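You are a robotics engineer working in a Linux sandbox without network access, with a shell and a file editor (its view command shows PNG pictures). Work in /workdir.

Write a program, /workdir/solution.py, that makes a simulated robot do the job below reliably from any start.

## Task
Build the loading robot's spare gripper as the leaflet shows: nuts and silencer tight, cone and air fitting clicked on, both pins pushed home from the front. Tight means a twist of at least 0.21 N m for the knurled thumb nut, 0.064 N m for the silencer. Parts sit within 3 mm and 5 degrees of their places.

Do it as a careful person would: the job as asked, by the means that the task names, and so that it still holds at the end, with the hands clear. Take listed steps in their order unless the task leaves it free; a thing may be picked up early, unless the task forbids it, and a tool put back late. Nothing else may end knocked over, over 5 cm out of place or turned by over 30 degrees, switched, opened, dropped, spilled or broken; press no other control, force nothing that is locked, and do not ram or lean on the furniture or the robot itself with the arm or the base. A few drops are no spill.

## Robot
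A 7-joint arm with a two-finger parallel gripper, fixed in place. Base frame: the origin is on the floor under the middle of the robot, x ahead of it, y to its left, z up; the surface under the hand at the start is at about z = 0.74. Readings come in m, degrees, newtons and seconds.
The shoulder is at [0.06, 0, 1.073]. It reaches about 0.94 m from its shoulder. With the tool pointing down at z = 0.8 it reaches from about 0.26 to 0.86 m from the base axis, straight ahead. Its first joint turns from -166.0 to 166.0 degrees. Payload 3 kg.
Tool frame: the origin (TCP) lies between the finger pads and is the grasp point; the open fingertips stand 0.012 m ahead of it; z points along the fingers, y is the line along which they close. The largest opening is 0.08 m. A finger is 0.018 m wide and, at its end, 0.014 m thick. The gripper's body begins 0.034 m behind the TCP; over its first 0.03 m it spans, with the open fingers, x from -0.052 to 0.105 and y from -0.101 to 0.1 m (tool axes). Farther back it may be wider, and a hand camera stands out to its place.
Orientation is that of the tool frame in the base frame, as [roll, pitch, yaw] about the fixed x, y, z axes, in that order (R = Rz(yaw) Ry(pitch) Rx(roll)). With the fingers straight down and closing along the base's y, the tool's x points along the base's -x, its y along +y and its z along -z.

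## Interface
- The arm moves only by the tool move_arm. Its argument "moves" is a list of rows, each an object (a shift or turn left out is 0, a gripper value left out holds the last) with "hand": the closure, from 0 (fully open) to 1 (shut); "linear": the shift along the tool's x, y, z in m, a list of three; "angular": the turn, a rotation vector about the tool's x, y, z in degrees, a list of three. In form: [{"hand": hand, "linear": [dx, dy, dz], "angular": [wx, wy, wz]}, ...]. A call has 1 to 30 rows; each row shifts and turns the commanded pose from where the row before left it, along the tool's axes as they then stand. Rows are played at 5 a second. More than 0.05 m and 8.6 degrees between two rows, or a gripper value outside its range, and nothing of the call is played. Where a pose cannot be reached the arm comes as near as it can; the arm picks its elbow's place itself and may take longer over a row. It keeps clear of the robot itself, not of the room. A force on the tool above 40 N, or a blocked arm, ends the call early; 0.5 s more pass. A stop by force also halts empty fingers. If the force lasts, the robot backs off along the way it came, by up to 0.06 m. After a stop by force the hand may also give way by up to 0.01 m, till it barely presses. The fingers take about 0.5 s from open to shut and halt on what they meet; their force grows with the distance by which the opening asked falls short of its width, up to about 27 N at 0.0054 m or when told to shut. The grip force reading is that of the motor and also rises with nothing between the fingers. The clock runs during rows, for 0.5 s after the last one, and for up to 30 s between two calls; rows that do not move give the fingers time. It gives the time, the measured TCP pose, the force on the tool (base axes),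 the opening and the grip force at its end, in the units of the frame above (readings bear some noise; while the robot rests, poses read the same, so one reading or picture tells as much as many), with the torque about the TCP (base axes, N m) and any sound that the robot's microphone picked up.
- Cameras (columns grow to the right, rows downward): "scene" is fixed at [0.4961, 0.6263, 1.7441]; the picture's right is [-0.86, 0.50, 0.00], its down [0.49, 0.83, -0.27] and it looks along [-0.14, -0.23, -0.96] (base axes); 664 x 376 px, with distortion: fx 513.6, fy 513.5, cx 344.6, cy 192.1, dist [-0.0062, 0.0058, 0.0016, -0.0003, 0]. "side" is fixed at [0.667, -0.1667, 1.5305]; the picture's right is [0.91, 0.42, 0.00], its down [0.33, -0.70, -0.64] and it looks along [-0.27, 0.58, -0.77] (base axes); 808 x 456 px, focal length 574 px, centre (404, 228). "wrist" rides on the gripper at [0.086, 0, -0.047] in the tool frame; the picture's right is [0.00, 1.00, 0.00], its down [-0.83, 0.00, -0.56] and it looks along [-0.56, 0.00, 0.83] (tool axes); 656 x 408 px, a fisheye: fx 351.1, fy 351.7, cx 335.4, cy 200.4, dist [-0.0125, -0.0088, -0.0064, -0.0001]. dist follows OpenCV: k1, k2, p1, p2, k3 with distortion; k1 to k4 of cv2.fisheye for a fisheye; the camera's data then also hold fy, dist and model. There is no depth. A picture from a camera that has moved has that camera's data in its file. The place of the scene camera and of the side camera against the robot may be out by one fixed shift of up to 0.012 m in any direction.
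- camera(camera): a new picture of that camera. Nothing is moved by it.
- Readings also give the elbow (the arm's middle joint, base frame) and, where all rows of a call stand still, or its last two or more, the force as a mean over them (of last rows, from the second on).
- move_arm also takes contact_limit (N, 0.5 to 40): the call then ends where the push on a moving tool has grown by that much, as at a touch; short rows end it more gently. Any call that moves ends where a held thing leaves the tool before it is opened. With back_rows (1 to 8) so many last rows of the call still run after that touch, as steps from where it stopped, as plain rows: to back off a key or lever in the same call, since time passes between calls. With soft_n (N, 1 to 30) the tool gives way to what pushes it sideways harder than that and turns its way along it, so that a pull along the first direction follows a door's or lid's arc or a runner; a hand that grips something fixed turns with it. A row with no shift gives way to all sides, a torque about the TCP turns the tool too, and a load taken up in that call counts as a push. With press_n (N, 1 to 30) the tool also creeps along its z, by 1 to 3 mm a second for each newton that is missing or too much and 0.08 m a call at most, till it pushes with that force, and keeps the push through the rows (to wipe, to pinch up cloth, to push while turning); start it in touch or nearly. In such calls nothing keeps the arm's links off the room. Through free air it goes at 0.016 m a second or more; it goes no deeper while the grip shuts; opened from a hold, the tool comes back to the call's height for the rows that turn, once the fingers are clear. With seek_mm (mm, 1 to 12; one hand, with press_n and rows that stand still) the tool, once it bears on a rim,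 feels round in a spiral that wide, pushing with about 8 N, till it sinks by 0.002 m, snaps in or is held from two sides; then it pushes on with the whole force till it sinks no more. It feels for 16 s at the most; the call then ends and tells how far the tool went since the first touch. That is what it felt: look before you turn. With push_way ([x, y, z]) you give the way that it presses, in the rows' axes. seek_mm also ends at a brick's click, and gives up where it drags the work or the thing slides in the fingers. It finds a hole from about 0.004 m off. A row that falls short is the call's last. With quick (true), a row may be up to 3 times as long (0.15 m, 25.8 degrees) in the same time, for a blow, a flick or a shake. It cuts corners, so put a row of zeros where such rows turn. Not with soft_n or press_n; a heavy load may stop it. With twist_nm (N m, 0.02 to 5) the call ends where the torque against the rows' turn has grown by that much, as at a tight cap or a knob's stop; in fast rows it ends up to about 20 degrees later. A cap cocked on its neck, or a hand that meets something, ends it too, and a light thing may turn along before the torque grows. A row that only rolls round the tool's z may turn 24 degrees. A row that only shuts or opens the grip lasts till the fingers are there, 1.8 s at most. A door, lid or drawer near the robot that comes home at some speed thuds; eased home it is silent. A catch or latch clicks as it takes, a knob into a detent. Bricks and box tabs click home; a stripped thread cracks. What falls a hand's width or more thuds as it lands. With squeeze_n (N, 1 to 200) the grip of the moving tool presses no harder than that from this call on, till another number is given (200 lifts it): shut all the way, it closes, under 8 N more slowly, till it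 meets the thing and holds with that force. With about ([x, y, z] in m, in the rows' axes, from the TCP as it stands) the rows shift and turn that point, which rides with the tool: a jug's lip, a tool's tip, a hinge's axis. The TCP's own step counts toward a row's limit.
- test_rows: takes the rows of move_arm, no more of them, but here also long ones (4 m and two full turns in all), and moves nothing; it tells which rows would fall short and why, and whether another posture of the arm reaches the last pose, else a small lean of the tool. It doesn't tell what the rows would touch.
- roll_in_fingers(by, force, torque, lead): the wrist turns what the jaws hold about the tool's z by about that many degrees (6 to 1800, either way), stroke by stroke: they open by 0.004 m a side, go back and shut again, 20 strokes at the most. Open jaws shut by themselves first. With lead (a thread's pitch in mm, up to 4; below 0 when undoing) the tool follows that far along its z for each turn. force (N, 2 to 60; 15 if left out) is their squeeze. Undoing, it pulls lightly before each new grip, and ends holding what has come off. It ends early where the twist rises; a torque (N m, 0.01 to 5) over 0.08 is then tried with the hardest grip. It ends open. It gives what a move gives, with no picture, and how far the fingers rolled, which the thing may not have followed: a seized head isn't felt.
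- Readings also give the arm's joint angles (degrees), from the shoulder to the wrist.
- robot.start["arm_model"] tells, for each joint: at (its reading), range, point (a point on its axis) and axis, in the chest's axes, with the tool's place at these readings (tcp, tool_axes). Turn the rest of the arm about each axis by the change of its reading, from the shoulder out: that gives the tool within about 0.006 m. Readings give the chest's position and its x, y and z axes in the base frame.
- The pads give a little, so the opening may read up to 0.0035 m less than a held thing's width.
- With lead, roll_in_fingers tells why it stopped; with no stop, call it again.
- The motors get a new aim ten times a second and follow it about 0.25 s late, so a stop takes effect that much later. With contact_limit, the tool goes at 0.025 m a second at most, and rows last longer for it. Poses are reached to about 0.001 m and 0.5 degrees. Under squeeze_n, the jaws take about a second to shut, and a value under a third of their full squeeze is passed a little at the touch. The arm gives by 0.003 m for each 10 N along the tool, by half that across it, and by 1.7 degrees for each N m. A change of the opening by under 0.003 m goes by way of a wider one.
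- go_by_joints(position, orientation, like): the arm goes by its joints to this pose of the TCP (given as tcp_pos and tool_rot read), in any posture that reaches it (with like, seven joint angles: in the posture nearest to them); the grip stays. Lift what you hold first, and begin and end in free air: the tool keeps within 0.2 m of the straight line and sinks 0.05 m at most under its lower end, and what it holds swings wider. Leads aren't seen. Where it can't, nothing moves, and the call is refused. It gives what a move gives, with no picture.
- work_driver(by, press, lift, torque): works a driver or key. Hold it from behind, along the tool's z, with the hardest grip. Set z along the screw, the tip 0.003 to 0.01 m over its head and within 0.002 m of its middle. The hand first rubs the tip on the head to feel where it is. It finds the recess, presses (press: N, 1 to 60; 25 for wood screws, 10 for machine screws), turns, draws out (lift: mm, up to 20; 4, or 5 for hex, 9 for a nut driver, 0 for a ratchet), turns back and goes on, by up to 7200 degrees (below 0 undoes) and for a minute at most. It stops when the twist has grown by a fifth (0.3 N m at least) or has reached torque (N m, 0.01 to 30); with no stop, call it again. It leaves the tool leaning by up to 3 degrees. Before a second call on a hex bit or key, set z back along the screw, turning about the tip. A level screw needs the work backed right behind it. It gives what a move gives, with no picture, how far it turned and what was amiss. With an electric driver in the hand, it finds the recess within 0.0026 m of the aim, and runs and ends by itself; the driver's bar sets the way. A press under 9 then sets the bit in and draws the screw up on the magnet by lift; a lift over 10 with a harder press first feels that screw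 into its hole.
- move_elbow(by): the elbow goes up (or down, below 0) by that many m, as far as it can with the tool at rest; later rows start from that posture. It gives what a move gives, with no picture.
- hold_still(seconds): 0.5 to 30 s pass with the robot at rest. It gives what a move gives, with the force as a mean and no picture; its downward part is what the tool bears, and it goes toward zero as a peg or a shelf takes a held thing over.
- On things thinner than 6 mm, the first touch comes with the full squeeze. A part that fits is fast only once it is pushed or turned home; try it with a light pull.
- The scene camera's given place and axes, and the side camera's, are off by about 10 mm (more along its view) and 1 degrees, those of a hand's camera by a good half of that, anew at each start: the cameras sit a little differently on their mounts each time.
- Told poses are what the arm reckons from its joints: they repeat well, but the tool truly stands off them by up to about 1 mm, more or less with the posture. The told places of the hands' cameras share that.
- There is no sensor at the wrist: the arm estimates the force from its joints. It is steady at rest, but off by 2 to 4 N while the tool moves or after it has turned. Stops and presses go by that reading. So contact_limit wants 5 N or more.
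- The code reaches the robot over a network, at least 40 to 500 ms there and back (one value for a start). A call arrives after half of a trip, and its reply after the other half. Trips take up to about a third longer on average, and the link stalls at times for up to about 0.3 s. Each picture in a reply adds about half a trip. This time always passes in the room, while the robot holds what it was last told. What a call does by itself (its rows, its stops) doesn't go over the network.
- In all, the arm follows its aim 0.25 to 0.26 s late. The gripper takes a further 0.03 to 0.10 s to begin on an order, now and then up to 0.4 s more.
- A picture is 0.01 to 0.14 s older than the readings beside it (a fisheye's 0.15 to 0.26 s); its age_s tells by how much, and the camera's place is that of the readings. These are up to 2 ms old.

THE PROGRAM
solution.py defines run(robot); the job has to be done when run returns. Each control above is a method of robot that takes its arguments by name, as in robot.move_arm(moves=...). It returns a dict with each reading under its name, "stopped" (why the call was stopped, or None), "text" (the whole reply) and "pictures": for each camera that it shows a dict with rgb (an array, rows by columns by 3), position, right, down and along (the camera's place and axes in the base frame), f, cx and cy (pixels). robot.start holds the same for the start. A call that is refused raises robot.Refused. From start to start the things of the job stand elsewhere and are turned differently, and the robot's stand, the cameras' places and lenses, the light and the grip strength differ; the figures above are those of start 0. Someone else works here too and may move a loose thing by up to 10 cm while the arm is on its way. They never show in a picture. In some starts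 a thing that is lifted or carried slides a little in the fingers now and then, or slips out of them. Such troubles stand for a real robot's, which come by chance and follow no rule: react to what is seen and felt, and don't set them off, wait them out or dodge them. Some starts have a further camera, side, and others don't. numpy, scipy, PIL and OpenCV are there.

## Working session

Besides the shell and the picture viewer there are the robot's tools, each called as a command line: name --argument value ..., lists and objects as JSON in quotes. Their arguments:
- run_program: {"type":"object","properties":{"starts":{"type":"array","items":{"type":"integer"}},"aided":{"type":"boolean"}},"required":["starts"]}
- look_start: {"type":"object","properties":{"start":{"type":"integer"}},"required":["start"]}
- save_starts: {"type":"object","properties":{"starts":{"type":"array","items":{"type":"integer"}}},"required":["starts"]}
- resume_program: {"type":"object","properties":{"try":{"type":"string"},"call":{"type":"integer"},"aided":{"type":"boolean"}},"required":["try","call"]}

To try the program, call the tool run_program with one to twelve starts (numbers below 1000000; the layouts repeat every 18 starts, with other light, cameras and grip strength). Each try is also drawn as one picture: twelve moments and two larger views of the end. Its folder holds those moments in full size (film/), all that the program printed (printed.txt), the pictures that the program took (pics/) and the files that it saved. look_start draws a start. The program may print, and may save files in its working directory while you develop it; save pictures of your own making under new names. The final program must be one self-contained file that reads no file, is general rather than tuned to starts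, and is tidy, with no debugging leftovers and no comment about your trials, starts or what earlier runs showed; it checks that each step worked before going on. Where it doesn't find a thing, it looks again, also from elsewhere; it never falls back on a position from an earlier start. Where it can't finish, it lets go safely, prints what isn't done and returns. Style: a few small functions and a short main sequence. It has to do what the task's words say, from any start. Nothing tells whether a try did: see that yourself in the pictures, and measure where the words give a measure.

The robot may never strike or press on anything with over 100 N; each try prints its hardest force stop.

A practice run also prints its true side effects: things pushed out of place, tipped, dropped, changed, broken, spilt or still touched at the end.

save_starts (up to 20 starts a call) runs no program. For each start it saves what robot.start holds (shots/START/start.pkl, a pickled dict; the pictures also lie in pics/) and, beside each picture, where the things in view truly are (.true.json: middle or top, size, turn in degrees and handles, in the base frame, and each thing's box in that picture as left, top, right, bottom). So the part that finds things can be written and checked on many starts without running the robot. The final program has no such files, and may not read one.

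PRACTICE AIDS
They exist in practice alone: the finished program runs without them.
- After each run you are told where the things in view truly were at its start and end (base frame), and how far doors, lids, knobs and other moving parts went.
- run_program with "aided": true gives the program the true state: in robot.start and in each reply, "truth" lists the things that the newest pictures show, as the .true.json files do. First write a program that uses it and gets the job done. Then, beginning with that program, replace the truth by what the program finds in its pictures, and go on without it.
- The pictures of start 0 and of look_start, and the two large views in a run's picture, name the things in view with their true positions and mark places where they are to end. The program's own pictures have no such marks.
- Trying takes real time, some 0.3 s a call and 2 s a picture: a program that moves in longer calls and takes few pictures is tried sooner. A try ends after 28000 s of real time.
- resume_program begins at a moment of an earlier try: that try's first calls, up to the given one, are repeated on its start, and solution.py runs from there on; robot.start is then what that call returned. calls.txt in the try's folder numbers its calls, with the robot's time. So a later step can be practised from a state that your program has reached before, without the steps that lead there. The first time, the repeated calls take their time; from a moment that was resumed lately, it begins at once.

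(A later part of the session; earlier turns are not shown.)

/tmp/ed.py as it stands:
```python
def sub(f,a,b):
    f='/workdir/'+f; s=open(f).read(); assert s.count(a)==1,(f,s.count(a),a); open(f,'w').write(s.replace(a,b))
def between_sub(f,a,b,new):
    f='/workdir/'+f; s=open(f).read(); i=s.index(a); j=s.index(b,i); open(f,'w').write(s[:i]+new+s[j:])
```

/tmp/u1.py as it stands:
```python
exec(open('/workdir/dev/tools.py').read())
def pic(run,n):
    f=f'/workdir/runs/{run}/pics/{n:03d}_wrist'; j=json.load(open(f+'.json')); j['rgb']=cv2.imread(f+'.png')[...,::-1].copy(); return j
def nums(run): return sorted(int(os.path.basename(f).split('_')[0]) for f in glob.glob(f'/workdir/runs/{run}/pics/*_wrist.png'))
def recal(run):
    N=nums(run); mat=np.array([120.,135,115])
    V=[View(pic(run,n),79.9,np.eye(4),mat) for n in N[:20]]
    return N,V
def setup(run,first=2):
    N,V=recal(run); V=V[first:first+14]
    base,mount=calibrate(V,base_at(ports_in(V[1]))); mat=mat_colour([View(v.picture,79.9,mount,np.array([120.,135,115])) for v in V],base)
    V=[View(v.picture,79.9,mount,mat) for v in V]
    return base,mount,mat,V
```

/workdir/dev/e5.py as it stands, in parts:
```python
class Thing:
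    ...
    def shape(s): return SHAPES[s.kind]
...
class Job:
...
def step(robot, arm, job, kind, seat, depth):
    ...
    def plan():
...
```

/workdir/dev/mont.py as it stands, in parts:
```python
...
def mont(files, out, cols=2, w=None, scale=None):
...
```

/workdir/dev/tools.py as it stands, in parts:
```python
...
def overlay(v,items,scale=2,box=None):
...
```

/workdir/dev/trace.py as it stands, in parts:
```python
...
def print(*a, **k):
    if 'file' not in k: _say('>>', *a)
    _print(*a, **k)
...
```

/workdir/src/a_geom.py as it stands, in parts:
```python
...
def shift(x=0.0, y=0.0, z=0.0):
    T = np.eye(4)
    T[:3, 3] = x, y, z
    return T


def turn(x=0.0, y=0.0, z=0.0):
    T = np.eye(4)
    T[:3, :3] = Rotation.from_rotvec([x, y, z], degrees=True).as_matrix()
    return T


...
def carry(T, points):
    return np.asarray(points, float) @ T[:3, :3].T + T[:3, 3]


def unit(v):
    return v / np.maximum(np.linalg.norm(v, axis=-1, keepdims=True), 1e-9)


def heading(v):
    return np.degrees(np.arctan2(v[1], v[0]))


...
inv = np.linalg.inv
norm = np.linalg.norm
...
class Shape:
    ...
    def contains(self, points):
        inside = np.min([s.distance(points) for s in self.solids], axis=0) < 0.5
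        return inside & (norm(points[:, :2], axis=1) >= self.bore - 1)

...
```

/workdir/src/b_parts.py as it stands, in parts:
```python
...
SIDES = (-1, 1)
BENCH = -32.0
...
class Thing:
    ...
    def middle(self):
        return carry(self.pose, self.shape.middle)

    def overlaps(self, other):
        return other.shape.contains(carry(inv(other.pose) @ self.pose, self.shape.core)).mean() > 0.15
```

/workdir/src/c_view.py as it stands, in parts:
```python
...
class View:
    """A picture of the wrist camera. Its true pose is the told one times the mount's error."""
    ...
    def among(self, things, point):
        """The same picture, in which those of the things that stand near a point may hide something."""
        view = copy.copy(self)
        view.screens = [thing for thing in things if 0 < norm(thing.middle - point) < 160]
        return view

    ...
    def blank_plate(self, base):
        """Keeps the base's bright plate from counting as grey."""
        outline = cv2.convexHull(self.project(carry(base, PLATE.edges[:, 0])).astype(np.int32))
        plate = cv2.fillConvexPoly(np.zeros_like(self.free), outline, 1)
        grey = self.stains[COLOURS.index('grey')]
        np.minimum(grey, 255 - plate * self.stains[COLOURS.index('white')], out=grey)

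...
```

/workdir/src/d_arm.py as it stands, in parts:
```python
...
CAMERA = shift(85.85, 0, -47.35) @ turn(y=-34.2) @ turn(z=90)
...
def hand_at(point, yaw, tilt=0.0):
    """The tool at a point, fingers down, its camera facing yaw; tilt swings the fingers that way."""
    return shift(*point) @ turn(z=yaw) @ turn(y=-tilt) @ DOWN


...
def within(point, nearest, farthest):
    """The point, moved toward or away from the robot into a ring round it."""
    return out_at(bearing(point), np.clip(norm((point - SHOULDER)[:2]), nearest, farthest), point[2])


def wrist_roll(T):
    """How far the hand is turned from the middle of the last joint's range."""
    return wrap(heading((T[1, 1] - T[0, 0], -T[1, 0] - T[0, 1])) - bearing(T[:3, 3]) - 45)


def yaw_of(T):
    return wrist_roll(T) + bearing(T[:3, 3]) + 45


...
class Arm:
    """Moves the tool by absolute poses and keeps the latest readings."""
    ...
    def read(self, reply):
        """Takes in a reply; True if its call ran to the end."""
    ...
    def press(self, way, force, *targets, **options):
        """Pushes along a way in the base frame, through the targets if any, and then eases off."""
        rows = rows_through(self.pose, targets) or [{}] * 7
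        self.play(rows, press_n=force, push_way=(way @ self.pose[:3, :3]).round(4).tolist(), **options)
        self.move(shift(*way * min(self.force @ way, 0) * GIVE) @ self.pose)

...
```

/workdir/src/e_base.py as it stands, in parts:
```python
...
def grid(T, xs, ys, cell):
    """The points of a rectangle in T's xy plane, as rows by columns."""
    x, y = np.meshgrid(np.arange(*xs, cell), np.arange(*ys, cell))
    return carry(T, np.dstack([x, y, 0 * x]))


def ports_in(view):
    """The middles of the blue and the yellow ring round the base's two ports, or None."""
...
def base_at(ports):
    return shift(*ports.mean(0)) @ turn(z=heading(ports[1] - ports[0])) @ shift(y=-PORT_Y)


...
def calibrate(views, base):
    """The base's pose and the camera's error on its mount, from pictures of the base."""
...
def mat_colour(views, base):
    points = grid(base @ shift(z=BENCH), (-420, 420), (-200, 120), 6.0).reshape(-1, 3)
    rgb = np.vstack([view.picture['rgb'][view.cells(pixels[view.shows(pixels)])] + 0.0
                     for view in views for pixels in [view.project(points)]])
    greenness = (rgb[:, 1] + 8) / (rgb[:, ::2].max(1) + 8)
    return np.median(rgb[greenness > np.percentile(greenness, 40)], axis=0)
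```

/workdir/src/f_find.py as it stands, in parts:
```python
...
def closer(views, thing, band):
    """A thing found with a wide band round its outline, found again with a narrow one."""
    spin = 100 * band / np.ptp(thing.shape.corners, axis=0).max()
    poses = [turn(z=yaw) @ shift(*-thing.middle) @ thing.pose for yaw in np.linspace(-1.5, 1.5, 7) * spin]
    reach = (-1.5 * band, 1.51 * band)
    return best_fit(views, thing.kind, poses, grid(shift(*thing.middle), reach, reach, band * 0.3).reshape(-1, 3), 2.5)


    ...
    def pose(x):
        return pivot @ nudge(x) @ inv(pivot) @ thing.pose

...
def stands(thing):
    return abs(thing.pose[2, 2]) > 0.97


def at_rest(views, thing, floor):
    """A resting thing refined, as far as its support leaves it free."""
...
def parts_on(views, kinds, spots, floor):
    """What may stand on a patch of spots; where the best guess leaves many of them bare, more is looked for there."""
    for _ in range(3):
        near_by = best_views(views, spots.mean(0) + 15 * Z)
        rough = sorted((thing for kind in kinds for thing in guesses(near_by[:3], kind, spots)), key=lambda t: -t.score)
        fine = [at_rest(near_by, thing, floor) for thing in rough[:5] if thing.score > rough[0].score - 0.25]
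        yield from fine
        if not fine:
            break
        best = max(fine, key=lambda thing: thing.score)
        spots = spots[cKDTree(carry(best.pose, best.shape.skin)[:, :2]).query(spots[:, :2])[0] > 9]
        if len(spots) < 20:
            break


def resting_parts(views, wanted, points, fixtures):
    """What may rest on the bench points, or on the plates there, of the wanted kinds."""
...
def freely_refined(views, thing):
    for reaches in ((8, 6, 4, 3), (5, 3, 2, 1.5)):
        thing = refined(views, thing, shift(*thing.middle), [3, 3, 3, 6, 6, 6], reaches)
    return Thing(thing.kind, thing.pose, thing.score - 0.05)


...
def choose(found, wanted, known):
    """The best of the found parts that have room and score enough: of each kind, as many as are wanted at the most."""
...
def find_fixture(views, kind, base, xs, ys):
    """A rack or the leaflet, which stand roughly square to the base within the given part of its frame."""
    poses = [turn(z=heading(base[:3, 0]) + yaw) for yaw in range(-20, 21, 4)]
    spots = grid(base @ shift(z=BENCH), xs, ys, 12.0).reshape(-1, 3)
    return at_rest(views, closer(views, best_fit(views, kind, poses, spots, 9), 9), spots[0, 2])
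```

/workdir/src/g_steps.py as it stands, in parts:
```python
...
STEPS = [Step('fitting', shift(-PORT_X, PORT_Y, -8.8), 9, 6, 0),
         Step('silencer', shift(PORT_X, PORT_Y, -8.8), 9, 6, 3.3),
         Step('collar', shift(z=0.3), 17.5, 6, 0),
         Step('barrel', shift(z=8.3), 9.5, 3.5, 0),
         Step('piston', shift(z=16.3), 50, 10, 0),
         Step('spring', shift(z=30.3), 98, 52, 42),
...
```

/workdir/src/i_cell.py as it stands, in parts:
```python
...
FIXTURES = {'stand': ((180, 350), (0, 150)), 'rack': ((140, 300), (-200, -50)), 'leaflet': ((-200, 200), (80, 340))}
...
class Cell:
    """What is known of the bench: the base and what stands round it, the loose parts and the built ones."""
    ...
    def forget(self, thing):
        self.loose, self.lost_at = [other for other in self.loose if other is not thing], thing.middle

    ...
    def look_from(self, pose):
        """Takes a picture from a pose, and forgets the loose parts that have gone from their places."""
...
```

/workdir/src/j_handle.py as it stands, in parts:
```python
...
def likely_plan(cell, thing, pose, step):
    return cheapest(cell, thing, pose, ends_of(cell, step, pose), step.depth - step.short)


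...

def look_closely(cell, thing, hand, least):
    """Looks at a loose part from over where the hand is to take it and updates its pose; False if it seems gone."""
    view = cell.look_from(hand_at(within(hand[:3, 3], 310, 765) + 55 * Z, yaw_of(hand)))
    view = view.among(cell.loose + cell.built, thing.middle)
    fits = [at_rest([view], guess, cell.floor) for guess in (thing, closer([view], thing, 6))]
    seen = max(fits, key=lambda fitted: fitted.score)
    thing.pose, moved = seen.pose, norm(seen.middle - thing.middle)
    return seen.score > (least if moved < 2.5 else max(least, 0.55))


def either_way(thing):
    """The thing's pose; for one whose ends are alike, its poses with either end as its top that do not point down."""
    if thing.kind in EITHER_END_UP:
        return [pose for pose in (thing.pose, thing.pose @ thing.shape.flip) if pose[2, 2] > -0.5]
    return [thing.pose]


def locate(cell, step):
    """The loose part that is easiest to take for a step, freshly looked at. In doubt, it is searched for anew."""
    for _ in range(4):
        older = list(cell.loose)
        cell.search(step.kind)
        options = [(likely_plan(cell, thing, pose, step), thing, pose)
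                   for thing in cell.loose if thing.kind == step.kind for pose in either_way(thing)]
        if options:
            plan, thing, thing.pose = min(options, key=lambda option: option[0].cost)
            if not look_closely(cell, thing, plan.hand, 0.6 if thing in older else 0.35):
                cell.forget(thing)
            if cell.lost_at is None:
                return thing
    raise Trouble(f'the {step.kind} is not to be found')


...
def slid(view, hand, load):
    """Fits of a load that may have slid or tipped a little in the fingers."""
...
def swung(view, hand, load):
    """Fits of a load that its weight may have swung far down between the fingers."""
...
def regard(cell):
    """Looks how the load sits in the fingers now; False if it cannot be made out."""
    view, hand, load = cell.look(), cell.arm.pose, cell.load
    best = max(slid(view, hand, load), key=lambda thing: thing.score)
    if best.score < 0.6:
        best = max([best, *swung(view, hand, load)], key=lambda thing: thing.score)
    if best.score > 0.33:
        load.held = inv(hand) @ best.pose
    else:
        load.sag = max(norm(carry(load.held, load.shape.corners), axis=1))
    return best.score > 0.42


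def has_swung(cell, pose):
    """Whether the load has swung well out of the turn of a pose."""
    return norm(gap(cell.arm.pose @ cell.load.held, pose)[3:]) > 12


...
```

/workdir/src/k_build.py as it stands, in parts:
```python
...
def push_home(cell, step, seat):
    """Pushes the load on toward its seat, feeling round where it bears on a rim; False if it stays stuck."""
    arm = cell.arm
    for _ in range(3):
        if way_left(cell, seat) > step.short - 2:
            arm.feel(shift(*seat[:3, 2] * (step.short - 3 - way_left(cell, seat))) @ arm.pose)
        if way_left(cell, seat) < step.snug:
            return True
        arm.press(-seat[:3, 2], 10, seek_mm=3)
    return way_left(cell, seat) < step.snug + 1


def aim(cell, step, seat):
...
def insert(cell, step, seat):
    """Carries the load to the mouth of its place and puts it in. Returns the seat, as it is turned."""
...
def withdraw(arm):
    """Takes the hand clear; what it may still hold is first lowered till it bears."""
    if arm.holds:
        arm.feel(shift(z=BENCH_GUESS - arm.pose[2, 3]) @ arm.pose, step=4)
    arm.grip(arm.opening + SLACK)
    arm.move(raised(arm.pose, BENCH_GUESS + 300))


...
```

```bash
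cd /workdir; awk '/ [A-Z]+ cpu/{p=($3=="PIN")} p' runs/019_start230/trace.txt | cut -c1-230 | head -70; cat /tmp/ed.py
```

```text
#1151 2409s PIN cpu 136
#1153 2423s   look True [0.89, 0.89] moved [-0.5 -0.8  0.8  0.4 -0.6 -0.2] err [0.4 0.1 1.1] tilt 5
#1154 2423s   plan holds pin[249, -125, -15]z0.0 0.81 c13.6 lean 4/32 roll 9/-32 w15 at [-2.9 -5.6 71.1]
#1160 2442s   grasp w 14.4 off [-0.1  0.7 -0.5  0.1 -0.1  0.1] F [ 1.5 -1.3  0.4] g 29.2
#1162 2449s     ! ['heard: thud']
#1163 2450s   DROP row 12 of 16 [ -35. -102.  198.]
#1164 2452s >> Trying again: the pin slipped out of the fingers.
#1166 2459s   straighten [86, 52, -119, 171, 20, 36, -16] > [-54, -12, -3, 131, -1, 61, -12]
#1168 2463s   inspect None [(0.7, 0.05), (17.2, 0.12), (7.2, 0.11)] err [-63.6 202.2 116.2] tilt 174
#1170 2467s   inspect 1.0 [(1.0, 0.7), (3.9, 0.5), (11.8, 0.45)] err [ 0.5 -0.1  0.1] tilt 0
#1176 2479s   stock 3 [] missing {'pin': 1} [('pin', [165, -171, -24], 45), ('pin', [33, -214, -24], 174)]
#1180 2490s   straighten [-40, 20, 25, 106, -8, 69, 6] > [-43, -12, 3, 131, 1, 61, -1]
#1190 2510s   straighten [-76, 29, -25, 92, 12, 74, -7] > [-104, -12, -4, 131, -1, 61, 0]
#1198 2525s   stock 12 ['pin[31, -214, -25]z0.0 0.71 err [-1.3  0.  -0.6] tilt 174'] missing {} []
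#1200 2542s   straighten [-53, -12, 43, 142, 8, 70, -7] > [-75, -12, -1, 131, 0, 61, -32]
#1202 2546s   look True [0.81, 0.81] moved [ 1.5 -0.8 -0.2 -1.  -1.6  0. ] err [-0.8 -0.1 -0.7] tilt 174
#1203 2546s   plan holds pin[32, -214, -25]z0.0 0.71 c16.6 lean 25/28 roll -11/144 w15 at [-4.4 -8.3 66. ]
#1210 2574s   grasp w 14.4 off [-0.2  0.3  0.2  0.   0.   0.1] F [-1.1 -1.1  0. ] g 28.8
#1212 2582s     ! ['out of reach, approached as far as the arm can: row 17 (row 17: joint 4 at its end (1 is at the shoulder); short by 0.005 m and 8.0 degrees)']
#1213 2586s >> Trying again: the arm did not get to where it was sent.
#1213 2586s   set down at [-190.1   -6.4  -23.7]
#1216 2593s   regard True 27 [-0.8 -0.2  1.7  0.2  2.5 -0.3] 0.77 0.77 err [-0.1  0.7 -0.6] tilt 170
#1220 2603s   FORGET pin[-210, 25, -24]z0.0 1.00 err [ -1.5  -0.6 -34.7] tilt 170
#1222 2610s   straighten [41, 81, -76, 118, 69, 85, -59] > [-58, -12, 0, 131, 0, 61, -38]
#1224 2613s   inspect None [(2.0, 0.06), (44.5, 0.11), (40.2, 0.11)] err [180.3 -36.1 116.2] tilt 180
#1226 2618s   inspect 1.1 [(1.1, 0.7), (2.6, 0.58), (8.5, 0.47)] err [ 0.5 -0.1  0.1] tilt 0
#1230 2628s   straighten [-57, 18, 37, 110, -11, 67, 8] > [-28, -12, 0, 131, 0, 61, 0]
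#1234 2635s   stock 3 ['pin[-211, 24, -25]z0.0 0.81 err [ 0.7  0.3 -0.6] tilt 180'] missing {} []
#1236 2652s   look True [0.53, 0.81] moved [-1.7  0.9  0.2  0.6  1.4 -0. ] err [-0.1 -0.1 -0.7] tilt 180
#1237 2652s   plan holds pin[-211, 24, -25]z-0.0 0.81 c14.9 lean 25/28 roll -26/145 w15 at [-4.5 -8.3 71. ]
#1244 2674s   grasp w 14.7 off [-0.2 -0.2 -0.2 -0.1 -0.2  0.3] F [ 2.  -2.3 -1.9] g 28.8
#1247 2682s   regard True 27 [ 0.4  0.1  0.5 -0.2 -0.6  0.4] 0.66 0.66 err [-0.8 -0.1 -0.8] tilt 168
#1248 2685s     ! ["out of reach, approached as far as the arm can: row 2 (row 2: the arm would meet the robot's body; short by 0.006 m and 0.0 degrees)"]
#1249 2686s     ! ["out of reach, approached as far as the arm can: row 1 (row 1: the arm would meet the robot's body; short by 0.035 m and 0.0 degrees)"]
#1250 2687s     ! ["out of reach, approached as far as the arm can: row 1 (row 1: the arm would meet the robot's body; short by 0.035 m and 0.0 degrees)"]
#1252 2696s   push True [56.1, -2.9] at [ -27.1 -103.1   -2.9] F [ 0.   0.3 -0.2] J [-6, -53, -72, 164, -58, 31, -159]
#1254 2700s   fasten True  left -19.7 F [-1.  -0.1 -1. ]
#1254 2700s   set down at [-189.9   -6.3  -23.8]
#1257 2708s   regard True 27 [ 0.  -0.1  0.   0.2  0.  -0.3] 0.7 0.72 err [ 0.2  0.5 -1.6] tilt 178
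#1261 2718s   FORGET pin[-210, 25, -24]z0.0 1.00 err [  0.6   0.1 -36.7] tilt 178
#1263 2722s   inspect None [(-1.0, 0.05), (21.2, 0.09), (16.6, 0.09)] err [180.3 -37.6 116.2] tilt 177
#1265 2726s   inspect 0.6 [(0.6, 0.7), (2.8, 0.57), (7.8, 0.5)] err [ 0.5 -0.1  0.1] tilt 0
#1267 2732s   straighten [-38, -23, -29, 159, -31, 24, 29] > [-24, -12, 1, 131, 0, 61, 0]
#1273 2743s   stock 3 ['pin[-210, 26, -25]z0.0 0.77 err [ 1.   0.4 -0.6] tilt 177'] missing {} []
#1275 2760s   look True [0.56, 0.54] moved [ 0.4 -0.1  0.1 -0.3 -0.6  0. ] err [ 0.9  0.5 -0.7] tilt 177
#1276 2760s   plan holds pin[-210, 26, -25]z0.0 0.77 c14.9 lean 25/28 roll -24/145 w15 at [-4.4 -8.3 71. ]
#1284 2784s   grasp w 14.7 off [-0.2 -0.7 -0.5 -0.3 -0.5  0.3] F [ 0.1 -1.1  0.9] g 29.4
#1286 2792s     ! ["out of reach, approached as far as the arm can: row 22 (row 22: the arm would meet the robot's body; short by 0.014 m and 8.0 degrees)"]
#1287 2797s >> Trying again: the arm did not get to where it was sent.
#1287 2797s   set down at [-189.    -5.7  -23.2]
#1290 2800s   regard True 27 [-0.6  0.1  1.6 -0.   0.5 -0. ] 0.74 0.75 err [ 0.2 -0.4 -0.7] tilt 172
#1294 2811s   FORGET pin[-210, 25, -23]z-0.0 1.00 err [ -0.1  -0.6 -46.5] tilt 172
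#1296 2814s   inspect None [(-0.6, 0.08), (16.7, 0.11), (3.9, 0.09)] err [180.3 -36.1 116.2] tilt 164
#1298 2820s   straighten [-38, -33, -27, 170, -22, 22, 0] > [-65, -12, 2, 131, 0, 61, 6]
#1300 2822s   inspect 0.9 [(0.9, 0.68), (4.2, 0.5), (8.3, 0.49)] err [ 0.5 -0.1  0.1] tilt 0
#1306 2836s   stock 3 ['pin[-210, 24, -25]z-0.0 0.74 err [ 1.1  0.1 -0.6] tilt 164'] missing {} []
#1308 2854s   look True [0.53, 0.77] moved [-1.4  0.7  0.2  0.5  1.   0. ] err [ 0.3 -0.3 -0.6] tilt 164
#1309 2854s   plan holds pin[-211, 24, -24]z-0.0 0.74 c13.9 lean 20/24 roll -23/145 w15 at [-4.3 -8.  66. ]
#1315 2872s   grasp w 14.7 off [ 0.6  0.3 -0.2  0.  -0.2 -0.1] F [ 0.2 -0.5 -0.1] g 28.9
#1318 2880s   regard True 27 [ 0.3 -0.2 -0.9  0.1 -1.1 -0.2] 0.65 0.65 err [0.3 0.3 2.7] tilt 150
#1319 2884s     ! ["out of reach, approached as far as the arm can: row 9 (row 9: the arm would meet the robot's body; short by 0.012 m and 0.0 degrees)"]
#1320 2885s     ! ["out of reach, approached as far as the arm can: row 1 (row 1: the arm would meet the robot's body; short by 0.026 m and 0.0 degrees)"]
#1321 2886s     ! ["out of reach, approached as far as the arm can: row 1 (row 1: the arm would meet the robot's body; short by 0.026 m and 0.0 degrees)"]
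#1323 2907s     ! ['the tool went since the first touch: [-0.0006, -0.0027, -0.0018]']
#1326 2923s     ! ['the tool went since the first touch: [0.0, -0.0097, -0.0006]', 'stopped in row 7: it sank and bears again, or is held from two sides; the commanded pose is now the measured one']
#1327 2925s   push True [56.0, 41.0, 39.5, 38.9, -11.7] at [-16.  -19.7 -11.7] F [-0.6  1.   1. ] J [12, -29, -90, 162, -42, 11, -174]
#1329 2929s   fasten True  left -12.6 F [-2.9  3.7  2.8]
#1329 2929s   set down at [-188.3  -95.2  -24.2]
#1332 2937s   regard True 27 [-2.3  0.2  2.1 -0.1  9.   0.1] 0.72 0.72 err [ 0.5  0.2 -0.7] tilt 164
#1336 2946s   FORGET pin[-210, -65, -24]z0.0 1.00 err [  1.3  -0.1 -49.8] tilt 164
def sub(f,a,b):
    f='/workdir/'+f; s=open(f).read(); assert s.count(a)==1,(f,s.count(a),a); open(f,'w').write(s.replace(a,b))
def between_sub(f,a,b,new):
    f='/workdir/'+f; s=open(f).read(); i=s.index(a); j=s.index(b,i); open(f,'w').write(s[:i]+new+s[j:])
```

```bash
cd /workdir; export OMP_NUM_THREADS=1; python3 - <<'E'
exec(open('/tmp/ed.py').read())
between_sub('src/j_handle.py','def look_closely(','def either_way(','''def look_closely(cell, thing, hand, least):
    """Looks at a loose part from over where the hand is to take it and updates its pose; False if it seems gone.

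    The shank of a pin is out of sight in the fingers, so its slope is first measured from its side.
    """
    hands, sloping = [hand_at(within(hand[:3, 3], 310, 765), yaw_of(hand))], thing.kind == 'pin' and not stands(thing)
    if sloping:
        sides = [hand_at(within(thing.middle, 310, 765), heading(thing.pose[:3, 2]) + 90 * s) for s in SIDES]
        hands.insert(0, min(sides, key=lambda T: abs(wrist_roll(T))))
    views = [cell.look_from(shift(z=55) @ T).among(cell.loose + cell.built, thing.middle) for T in hands]
    seen = max((at_rest(views, guess, cell.floor) for guess in (thing, closer(views, thing, 6))), key=score_of)
    if sloping:
        seen = max(seen, freely_refined(views, seen), key=score_of)
    thing.pose, moved = seen.pose, norm(seen.middle - thing.middle)
    return seen.score > (least if moved < 2.5 else max(least, 0.55))


''')
sub('src/b_parts.py','''        return other.shape.contains(carry(inv(other.pose) @ self.pose, self.shape.core)).mean() > 0.15
''','''        return other.shape.contains(carry(inv(other.pose) @ self.pose, self.shape.core)).mean() > 0.15


score_of = operator.attrgetter('score')
''')
sub('src/j_handle.py','''    best = max(slid(view, hand, load), key=lambda thing: thing.score)
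''','''    best = max(slid(view, hand, load), key=score_of)
''')
sub('src/j_handle.py','''        best = max([best, *swung(view, hand, load)], key=lambda thing: thing.score)
''','''        best = max([best, *swung(view, hand, load)], key=score_of)
''')
sub('src/f_find.py','''        best = max(fine, key=lambda thing: thing.score)
''','''        best = max(fine, key=score_of)
''')
sub('src/j_handle.py','''        if options:
            plan, thing, thing.pose = min(options, key=lambda option: option[0].cost)
            if not look_closely(cell, thing, plan.hand, 0.6 if thing in older else 0.35):
                cell.forget(thing)
            if cell.lost_at is None:
                return thing
''','''        if not options:
            break
        plan, thing, thing.pose = min(options, key=lambda option: option[0].cost)
        if not look_closely(cell, thing, plan.hand, 0.6 if thing in older else 0.35):
            cell.forget(thing)
        if cell.lost_at is None:
            return thing
''')
sub('src/k_build.py','''        arm.press(-seat[:3, 2], 10, seek_mm=3)
    return way_left''','''        arm.press(-seat[:3, 2], 10, seek_mm=3)
        if step.kind == 'pin' and (not regard(cell) or has_swung(cell, seat)):  # it buckles if it misses its hole
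            return False
    return way_left''')
E
awk 'length>120' src/*.py
cat > dev/pinlook.py <<'E'

def run(robot):
    class R:
        start, Refused = robot.start, robot.Refused
        def __getattr__(s, n):
            def f(**k):
                o = getattr(robot, n)(**k)
                if n == 'camera': s.truth = o.get('truth')
                return o
            return f
    r = R(); cell = Cell(Arm(r)); step = [s for s in STEPS if s.kind == 'pin'][0]
    np.set_printoptions(suppress=True, precision=1)
    global refined; old = refined; L = []
    def refined(*a, **k): L.append(old(*a, **k)); return L[-1]
    pit = lambda t: np.degrees(np.arcsin(t.pose[2, 2]))
    for thing in [t for t in cell.loose if t.kind == 'pin']:
        L.clear(); p0 = pit(thing); ok = look_closely(cell, thing, likely_plan(cell, thing, thing.pose, step).hand, .6)
        t = min([t for t in r.truth if t['name'] == 'lock pin'], key=lambda t: norm(np.array(t['centre']) * 1000 - thing.middle))
        print(ok, f'{p0:.1f}>{pit(thing):.1f}', ' '.join(f'{pit(f):.1f}:{f.score:.2f}' for f in L), 'err', thing.middle - np.array(t['centre']) * 1000, 'low', round(carry(thing.pose, thing.shape.corners)[:, 2].min() - cell.floor, 1), t.get('tilt'), t['foot_top_z'])
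    withdraw(cell.arm)
E
dev/build.sh dev/pinlook.py
```

```text
(no output)
```

run_program --starts '[321,303,302,300,2,4]' --aided true

```text
start 321: the program ran to its end; ended at 107 s after 42 calls; force stops 0; side effects: none; picture: runs/022_start321/film.png
truly, at the start (base frame, m): seal collar middle [0.013, 0.541, 0.744], turned 179.0 degrees; cylinder barrel middle [0.241, 0.599, 0.769], turned -98.0 degrees; piston middle [0.183, 0.527, 0.796], turned -41.0 degrees; return spring middle [0.13, 0.482, 0.756], turned 53.0 degrees; gripper head middle [0.26, 0.291, 0.758], turned 114.0 degrees; rod bush middle [0.176, 0.432, 0.759], turned -29.0 degrees; gripper jaw middle [0.444, 0.547, 0.782], turned -36.0 degrees; lock pin middle [0.398, 0.205, 0.751], turned -119.0 degrees; jaw pad middle [0.617, 0.394, 0.757], turned 5.0 degrees; gripper jaw middle [0.541, 0.451, 0.782], turned -37.0 degrees; lock pin middle [0.466, 0.156, 0.756], turned -45.0 degrees; jaw pad middle [0.769, 0.324, 0.757], turned 5.0 degrees; drive cone middle [0.142, 0.56, 0.754], turned -58.0 degrees; knurled thumb nut middle [0.109, 0.527, 0.75], turned -45.0 degrees; knurled thumb nut middle [0.073, 0.603, 0.75], turned 123.0 degrees; air fitting middle [0.623, 0.287, 0.762], turned -51.0 degrees
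truly, at the end (base frame, m): seal collar middle [0.013, 0.541, 0.744], turned 179.0 degrees; cylinder barrel middle [0.241, 0.599, 0.769], turned -98.0 degrees; piston middle [0.183, 0.527, 0.796], turned -41.0 degrees; return spring middle [0.13, 0.482, 0.756], turned 53.0 degrees; gripper head middle [0.26, 0.291, 0.758], turned 114.0 degrees; rod bush middle [0.176, 0.432, 0.759], turned -29.0 degrees; gripper jaw middle [0.444, 0.547, 0.782], turned -36.0 degrees; lock pin middle [0.398, 0.205, 0.751], turned -119.0 degrees; jaw pad middle [0.617, 0.394, 0.757], turned 5.0 degrees; gripper jaw middle [0.541, 0.451, 0.782], turned -37.0 degrees; lock pin middle [0.466, 0.156, 0.756], turned -45.0 degrees; jaw pad middle [0.769, 0.324, 0.757], turned 5.0 degrees; drive cone middle [0.142, 0.56, 0.754], turned -58.0 degrees; knurled thumb nut middle [0.109, 0.527, 0.75], turned -45.0 degrees; knurled thumb nut middle [0.073, 0.603, 0.75], turned 123.0 degrees; air fitting middle [0.623, 0.287, 0.762], turned -51.0 degrees
True -1.8>0.8 0.8:0.83 0.8:0.83 1.6:0.82 1.4:0.82 err [ 0.7  0.7 -0.1] low 8.6 5 [0.747, 0.765]
False 0.7>-0.3 1.1:0.49 1.0:0.50 0.2:0.58 -0.3:0.60 err [ 1.3  2.  -1.6] low 1.8 6 [0.739, 0.763]

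start 303: the program ran to its end; ended at 91 s after 42 calls; force stops 0; side effects: none; picture: runs/022_start303/film.png
truly, at the start (base frame, m): seal collar middle [0.013, 0.541, 0.744], turned 179.0 degrees; cylinder barrel middle [0.241, 0.599, 0.769], turned -98.0 degrees; piston middle [0.183, 0.527, 0.796], turned -41.0 degrees; return spring middle [0.13, 0.482, 0.756], turned 53.0 degrees; gripper head middle [0.26, 0.291, 0.758], turned 114.0 degrees; rod bush middle [0.176, 0.432, 0.759], turned -29.0 degrees; gripper jaw middle [0.444, 0.547, 0.782], turned -36.0 degrees; lock pin middle [0.398, 0.205, 0.751], turned -119.0 degrees; jaw pad middle [0.617, 0.394, 0.757], turned 5.0 degrees; gripper jaw middle [0.541, 0.451, 0.782], turned -37.0 degrees; lock pin middle [0.466, 0.156, 0.756], turned -45.0 degrees; jaw pad middle [0.769, 0.324, 0.757], turned 5.0 degrees; drive cone middle [0.142, 0.56, 0.754], turned -58.0 degrees; knurled thumb nut middle [0.109, 0.527, 0.75], turned -45.0 degrees; knurled thumb nut middle [0.073, 0.603, 0.75], turned 123.0 degrees; air fitting middle [0.623, 0.287, 0.762], turned -51.0 degrees
truly, at the end (base frame, m): seal collar middle [0.013, 0.541, 0.744], turned 179.0 degrees; cylinder barrel middle [0.241, 0.599, 0.769], turned -98.0 degrees; piston middle [0.183, 0.527, 0.796], turned -41.0 degrees; return spring middle [0.13, 0.482, 0.756], turned 53.0 degrees; gripper head middle [0.26, 0.291, 0.758], turned 114.0 degrees; rod bush middle [0.176, 0.432, 0.759], turned -29.0 degrees; gripper jaw middle [0.444, 0.547, 0.782], turned -36.0 degrees; lock pin middle [0.398, 0.205, 0.751], turned -119.0 degrees; jaw pad middle [0.617, 0.394, 0.757], turned 5.0 degrees; gripper jaw middle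 [0.541, 0.451, 0.782], turned -37.0 degrees; lock pin middle [0.466, 0.156, 0.756], turned -45.0 degrees; jaw pad middle [0.769, 0.324, 0.757], turned 5.0 degrees; drive cone middle [0.142, 0.56, 0.754], turned -58.0 degrees; knurled thumb nut middle [0.109, 0.527, 0.75], turned -45.0 degrees; knurled thumb nut middle [0.073, 0.603, 0.75], turned 123.0 degrees; air fitting middle [0.623, 0.287, 0.762], turned -51.0 degrees
True -1.9>0.2 0.2:0.82 0.2:0.82 0.8:0.84 0.4:0.81 err [1.  0.8 0.8] low 8.9 5 [0.747, 0.765]
False 0.3>-1.7 0.9:0.50 0.9:0.45 -1.0:0.58 -1.7:0.62 err [ 0.7 -0.4 -0.5] low 1.4 6 [0.739, 0.763]

start 302: the program ran to its end; ended at 113 s after 50 calls; force stops 0; side effects: none; picture: runs/022_start302/film.png
truly, at the start (base frame, m): seal collar middle [0.373, -0.009, 0.744], turned -171.0 degrees; cylinder barrel middle [0.562, -0.052, 0.769], turned -101.0 degrees; piston middle [0.503, -0.325, 0.796], turned -19.0 degrees; return spring middle [0.567, -0.154, 0.756], turned 21.0 degrees; gripper head middle [0.325, -0.195, 0.758], turned 165.0 degrees; rod bush middle [0.43, -0.362, 0.759], turned 41.0 degrees; gripper jaw middle [0.09, -0.5, 0.782], turned 59.0 degrees; lock pin middle [0.042, -0.374, 0.748], turned -68.0 degrees; jaw pad middle [0.355, -0.504, 0.757], turned -133.0 degrees; gripper jaw middle [0.403, -0.399, 0.782], turned -103.0 degrees; lock pin middle [0.015, -0.466, 0.756], turned -135.0 degrees; jaw pad middle [0.29, -0.581, 0.757], turned 32.0 degrees; drive cone middle [0.493, -0.253, 0.754], turned 154.0 degrees; knurled thumb nut middle [0.473, -0.163, 0.75], turned -140.0 degrees; knurled thumb nut middle [0.469, -0.055, 0.75], turned 164.0 degrees; air fitting middle [0.12, -0.643, 0.765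], turned -135.0 degrees
truly, at the end (base frame, m): seal collar middle [0.373, -0.009, 0.744], turned -171.0 degrees; cylinder barrel middle [0.562, -0.052, 0.769], turned -101.0 degrees; piston middle [0.503, -0.325, 0.796], turned -19.0 degrees; return spring middle [0.567, -0.154, 0.756], turned 21.0 degrees; gripper head middle [0.325, -0.195, 0.758], turned 165.0 degrees; rod bush middle [0.43, -0.362, 0.759], turned 41.0 degrees; gripper jaw middle [0.09, -0.5, 0.782], turned 59.0 degrees; lock pin middle [0.042, -0.374, 0.748], turned -68.0 degrees; jaw pad middle [0.355, -0.504, 0.757], turned -133.0 degrees; gripper jaw middle [0.403, -0.399, 0.782], turned -103.0 degrees; lock pin middle [0.015, -0.466, 0.756], turned -135.0 degrees; jaw pad middle [0.29, -0.581, 0.757], turned 32.0 degrees; drive cone middle [0.493, -0.253, 0.754], turned 154.0 degrees; knurled thumb nut middle [0.473, -0.163, 0.75], turned -140.0 degrees; knurled thumb nut middle [0.469, -0.055, 0.75], turned 164.0 degrees; air fitting middle [0.12, -0.643, 0.765], turned -135.0 degrees
True 1.1>1.3 1.3:0.87 1.4:0.87 1.3:0.85 1.3:0.87 err [-0.3 -0.1  0.3] low 9.1 5 [0.747, 0.765]
True -0.5>0.2 0.2:0.77 -0.4:0.66 2.4:0.72 2.5:0.72 err [ 0.3  0.4 -0.3] low 0.3 45 [0.736, 0.759]

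start 300: the program ran to its end; ended at 103 s after 46 calls; force stops 0; side effects: none; picture: runs/022_start300/film.png
truly, at the start (base frame, m): seal collar middle [0.108, 0.525, 0.744], turned 27.0 degrees; cylinder barrel middle [0.233, 0.616, 0.769], turned 160.0 degrees; piston middle [0.195, 0.807, 0.796], turned 125.0 degrees; return spring middle [0.201, 0.538, 0.756], turned 156.0 degrees; gripper head middle [0.221, 0.385, 0.758], turned -36.0 degrees; rod bush middle [0.275, 0.564, 0.759], turned -178.0 degrees; gripper jaw middle [0.636, 0.394, 0.782], turned 143.0 degrees; lock pin middle [0.374, 0.195, 0.756], turned 140.0 degrees; jaw pad middle [0.311, 0.272, 0.757], turned 67.0 degrees; gripper jaw middle [0.459, 0.451, 0.756], turned 44.0 degrees; lock pin middle [0.431, 0.191, 0.756], turned -45.0 degrees; jaw pad middle [0.49, 0.28, 0.757], turned 1.0 degrees; drive cone middle [0.139, 0.711, 0.754], turned 60.0 degrees; knurled thumb nut middle [0.143, 0.58, 0.75], turned -43.0 degrees; knurled thumb nut middle [0.032, 0.558, 0.75], turned -12.0 degrees; air fitting middle [0.608, 0.297, 0.765], turned -45.0 degrees
truly, at the end (base frame, m): seal collar middle [0.108, 0.525, 0.744], turned 27.0 degrees; cylinder barrel middle [0.233, 0.616, 0.769], turned 160.0 degrees; piston middle [0.195, 0.807, 0.796], turned 125.0 degrees; return spring middle [0.201, 0.538, 0.756], turned 156.0 degrees; gripper head middle [0.221, 0.385, 0.758], turned -36.0 degrees; rod bush middle [0.275, 0.564, 0.759], turned -178.0 degrees; gripper jaw middle [0.636, 0.394, 0.782], turned 143.0 degrees; lock pin middle [0.374, 0.195, 0.756], turned 140.0 degrees; jaw pad middle [0.311, 0.272, 0.757], turned 67.0 degrees; gripper jaw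 middle [0.459, 0.451, 0.756], turned 44.0 degrees; lock pin middle [0.431, 0.191, 0.756], turned -45.0 degrees; jaw pad middle [0.49, 0.28, 0.757], turned 1.0 degrees; drive cone middle [0.139, 0.711, 0.754], turned 60.0 degrees; knurled thumb nut middle [0.143, 0.58, 0.75], turned -43.0 degrees; knurled thumb nut middle [0.032, 0.558, 0.75], turned -12.0 degrees; air fitting middle [0.608, 0.297, 0.765], turned -45.0 degrees
True 1.3>2.0 0.9:0.68 2.0:0.72 0.8:0.68 0.9:0.67 err [-0.9  0.7 -1.6] low 8.0 0 [0.748, 0.764]
True 0.3>1.2 1.3:0.85 1.2:0.86 1.3:0.84 1.2:0.86 err [ 0.1  0.8 -0.5] low 8.9 5 [0.747, 0.765]

start 2: the program ran to its end; ended at 102 s after 44 calls; force stops 0; side effects: none; picture: runs/022_start2/film.png
truly, at the start (base frame, m): seal collar middle [0.139, 0.669, 0.744], turned 139.0 degrees; cylinder barrel middle [0.203, 0.624, 0.769], turned 89.0 degrees; piston middle [0.405, 0.69, 0.796], turned -61.0 degrees; return spring middle [0.069, 0.528, 0.756], turned -132.0 degrees; gripper head middle [0.247, 0.357, 0.758], turned -41.0 degrees; rod bush middle [0.262, 0.438, 0.759], turned 75.0 degrees; gripper jaw middle [0.749, 0.296, 0.782], turned -83.0 degrees; lock pin middle [0.419, 0.258, 0.756], turned 90.0 degrees; jaw pad middle [0.492, 0.542, 0.757], turned -173.0 degrees; gripper jaw middle [0.493, 0.359, 0.782], turned -170.0 degrees; lock pin middle [0.466, 0.227, 0.756], turned -45.0 degrees; jaw pad middle [0.484, 0.12, 0.757], turned 144.0 degrees; drive cone middle [0.216, 0.779, 0.754], turned 170.0 degrees; knurled thumb nut middle [0.124, 0.598, 0.75], turned -63.0 degrees; knurled thumb nut middle [0.044, 0.679, 0.75], turned 107.0 degrees; air fitting middle [0.643, 0.332, 0.765], turned -45.0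 degrees
truly, at the end (base frame, m): seal collar middle [0.139, 0.669, 0.744], turned 139.0 degrees; cylinder barrel middle [0.203, 0.624, 0.769], turned 89.0 degrees; piston middle [0.405, 0.69, 0.796], turned -61.0 degrees; return spring middle [0.069, 0.528, 0.756], turned -132.0 degrees; gripper head middle [0.247, 0.357, 0.758], turned -41.0 degrees; rod bush middle [0.262, 0.438, 0.759], turned 75.0 degrees; gripper jaw middle [0.749, 0.296, 0.782], turned -83.0 degrees; lock pin middle [0.419, 0.258, 0.756], turned 90.0 degrees; jaw pad middle [0.492, 0.542, 0.757], turned -173.0 degrees; gripper jaw middle [0.493, 0.359, 0.782], turned -170.0 degrees; lock pin middle [0.466, 0.227, 0.756], turned -45.0 degrees; jaw pad middle [0.484, 0.12, 0.757], turned 144.0 degrees; drive cone middle [0.216, 0.779, 0.754], turned 170.0 degrees; knurled thumb nut middle [0.124, 0.598, 0.75], turned -63.0 degrees; knurled thumb nut middle [0.044, 0.679, 0.75], turned 107.0 degrees; air fitting middle [0.643, 0.332, 0.765], turned -45.0 degrees
True 0.1>1.1 1.1:0.78 1.1:0.80 1.0:0.79 1.1:0.80 err [-0.7 -0.   0.5] low 9.3 0 [0.748, 0.764]
True 0.4>0.7 0.7:0.83 0.7:0.83 0.8:0.83 0.7:0.83 err [1.2 0.1 0.1] low 8.9 5 [0.747, 0.765]

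start 4: the program ran to its end; ended at 93 s after 42 calls; force stops 0; side effects: none; picture: runs/022_start4/film.png
truly, at the start (base frame, m): seal collar middle [0.475, 0.551, 0.744], turned -165.0 degrees; cylinder barrel middle [0.565, 0.34, 0.769], turned -88.0 degrees; piston middle [0.473, 0.238, 0.796], turned -55.0 degrees; return spring middle [0.57, 0.281, 0.756], turned 43.0 degrees; gripper head middle [0.727, 0.097, 0.758], turned 98.0 degrees; rod bush middle [0.694, 0.248, 0.759], turned 143.0 degrees; gripper jaw middle [0.782, -0.197, 0.782], turned 40.0 degrees; lock pin middle [0.49, -0.06, 0.756], turned -90.0 degrees; jaw pad middle [0.505, -0.253, 0.757], turned 172.0 degrees; gripper jaw middle [0.66, -0.135, 0.786], turned -72.0 degrees; lock pin middle [0.492, -0.112, 0.756], turned -123.0 degrees; jaw pad middle [0.52, -0.179, 0.757], turned 136.0 degrees; drive cone middle [0.618, 0.452, 0.754], turned -91.0 degrees; knurled thumb nut middle [0.485, 0.411, 0.75], turned -103.0 degrees; knurled thumb nut middle [0.567, 0.509, 0.75], turned -96.0 degrees; air fitting middle [0.69, -0.17, 0.765], turned -90.0 degrees
truly, at the end (base frame, m): seal collar middle [0.475, 0.551, 0.744], turned -165.0 degrees; cylinder barrel middle [0.565, 0.34, 0.769], turned -88.0 degrees; piston middle [0.473, 0.238, 0.796], turned -55.0 degrees; return spring middle [0.57, 0.281, 0.756], turned 43.0 degrees; gripper head middle [0.727, 0.097, 0.758], turned 98.0 degrees; rod bush middle [0.694, 0.248, 0.759], turned 143.0 degrees; gripper jaw middle [0.782, -0.197, 0.782], turned 40.0 degrees; lock pin middle [0.49, -0.06, 0.756], turned -90.0 degrees; jaw pad middle [0.505, -0.253, 0.757], turned 172.0 degrees; gripper jaw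 middle [0.66, -0.135, 0.786], turned -72.0 degrees; lock pin middle [0.492, -0.112, 0.756], turned -123.0 degrees; jaw pad middle [0.52, -0.179, 0.757], turned 136.0 degrees; drive cone middle [0.618, 0.452, 0.754], turned -91.0 degrees; knurled thumb nut middle [0.485, 0.411, 0.75], turned -103.0 degrees; knurled thumb nut middle [0.567, 0.509, 0.75], turned -96.0 degrees; air fitting middle [0.69, -0.17, 0.765], turned -90.0 degrees
True -0.1>0.8 0.8:0.83 0.8:0.83 1.3:0.83 0.8:0.85 err [0.9 0.6 0.1] low 8.6 5 [0.747, 0.765]
True -0.3>1.4 1.4:0.77 1.4:0.77 1.2:0.78 1.4:0.78 err [1.3 0.1 0.2] low 8.8 0 [0.748, 0.764]
```

```bash
cd /workdir; export OMP_NUM_THREADS=1; cat > /tmp/u3.py <<'E'
exec(open('/tmp/u1.py').read())
def load(run):
    N=nums(run); mat0=np.array([120.,135,115]); V=[View(pic(run,n),79.9,np.eye(4),mat0) for n in N[-18:-4]]
    base,mount=calibrate(V,base_at(ports_in(V[1]))); mat=mat_colour([View(v.picture,79.9,mount,mat0) for v in V],base)
    V=[View(v.picture,79.9,mount,mat) for v in V]
    fix=[find_fixture(V[5:],k,base,*w) for k,w in FIXTURES.items()]
    pts=grid(base@shift(z=BENCH),(100,340),(-240,-50),3.0)
    parts=choose(list(resting_parts(V,Counter(pin=2),pts,[Thing('base',base)]+fix)),Counter(pin=2),[])
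    out=[]
    for pair in (N[-4:-2],N[-2:]):
        W=[View(pic(run,n),79.9,mount,mat) for n in pair]
        p=min(parts,key=lambda t:norm(t.middle[:2]-(W[0].told@inv(CAMERA))[:2,3]))
        out.append((run,pair,base,mount,mat,p.pose))
    return out
if not os.path.exists('/tmp/pins.pkl'): pickle.dump([c for s in (321,303,302,300,2,4) for c in load(f'022_start{s}')],open('/tmp/pins.pkl','wb'))
CASES=pickle.load(open('/tmp/pins.pkl','rb'))
pit=lambda t: np.degrees(np.arcsin(t.pose[2,2]))
def pitched(thing, angle):
    pivot = shift(*carry(thing.pose, thing.shape.mass))
    return Thing(thing.kind, pivot @ turn(*angle * unit(np.cross(thing.pose[:3, 2], Z))) @ inv(pivot) @ thing.pose)
E
python3 - <<'E'
exec(open('/tmp/u3.py').read())
ims=[]
for i,(run,pair,base,mount,mat,pose) in enumerate(CASES):
    W=[View(pic(run,n),79.9,mount,mat) for n in pair]; floor=base[2,3]+BENCH
    for w in W: w.blank_plate(base)
    t=Thing('pin',pose); seen=max((at_rest(W,g,floor) for g in (t,closer(W,t,6))),key=score_of)
    F=[freely_refined(W,pitched(seen,a)) for a in (-12,-6,0,6,12)]; b=max(F,key=score_of)
    print(run,f'{pit(seen):.1f}:{seen.score:.2f} |',' '.join(f'{pit(f):.1f}:{f.score:.2f}' for f in F),'tip z',round(b.pose[2,3]-floor,1),'head z',round(carry(b.pose,[0,0,66])[2]-floor,1))
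    if i in (0,1,6): ims+=[overlay(w,[(b.shape,b.pose)],3,640)[120:520] for w in W]
mont(ims,'/tmp/a.png',2)
E
```

```text
022_start321 0.8:0.83 | -4.2:0.60 0.9:0.78 1.4:0.76 1.1:0.77 7.2:0.56 tip z 15.4 head z 16.4
022_start321 1.0:0.51 | -6.6:0.39 -4.8:0.42 -0.2:0.57 4.2:0.38 5.0:0.36 tip z 9.6 head z 9.4
022_start303 0.1:0.82 | -4.2:0.57 0.3:0.77 0.3:0.75 0.4:0.78 7.7:0.47 tip z 16.0 head z 16.5
022_start303 0.9:0.50 | -4.3:0.69 -4.4:0.70 -1.9:0.59 -1.1:0.54 8.0:0.36 tip z 14.2 head z 9.2
022_start302 1.3:0.87 | 1.3:0.82 1.3:0.82 1.3:0.81 1.3:0.82 3.3:0.73 tip z 15.6 head z 17.0
022_start302 0.4:0.80 | -3.6:0.41 -0.1:0.61 2.4:0.67 1.2:0.75 10.1:0.45 tip z 6.9 head z 8.4
022_start300 2.0:0.72 | -1.3:0.56 2.0:0.66 0.9:0.61 3.5:0.57 0.9:0.64 tip z 13.7 head z 16.0
022_start300 1.2:0.85 | -3.2:0.59 1.3:0.78 1.2:0.81 1.3:0.79 7.7:0.50 tip z 15.4 head z 16.8
022_start2 1.1:0.79 | -4.4:0.57 -4.3:0.58 1.1:0.75 5.7:0.54 5.9:0.53 tip z 15.8 head z 17.1
022_start2 0.7:0.83 | -3.8:0.58 0.7:0.79 0.7:0.78 0.7:0.78 6.6:0.53 tip z 15.8 head z 16.6
022_start4 0.7:0.83 | 0.6:0.79 0.8:0.79 0.8:0.80 0.9:0.78 7.8:0.54 tip z 15.4 head z 16.3
022_start4 1.4:0.77 | -2.9:0.61 -2.8:0.61 1.4:0.73 4.9:0.61 5.4:0.60 tip z 15.0 head z 16.7
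```

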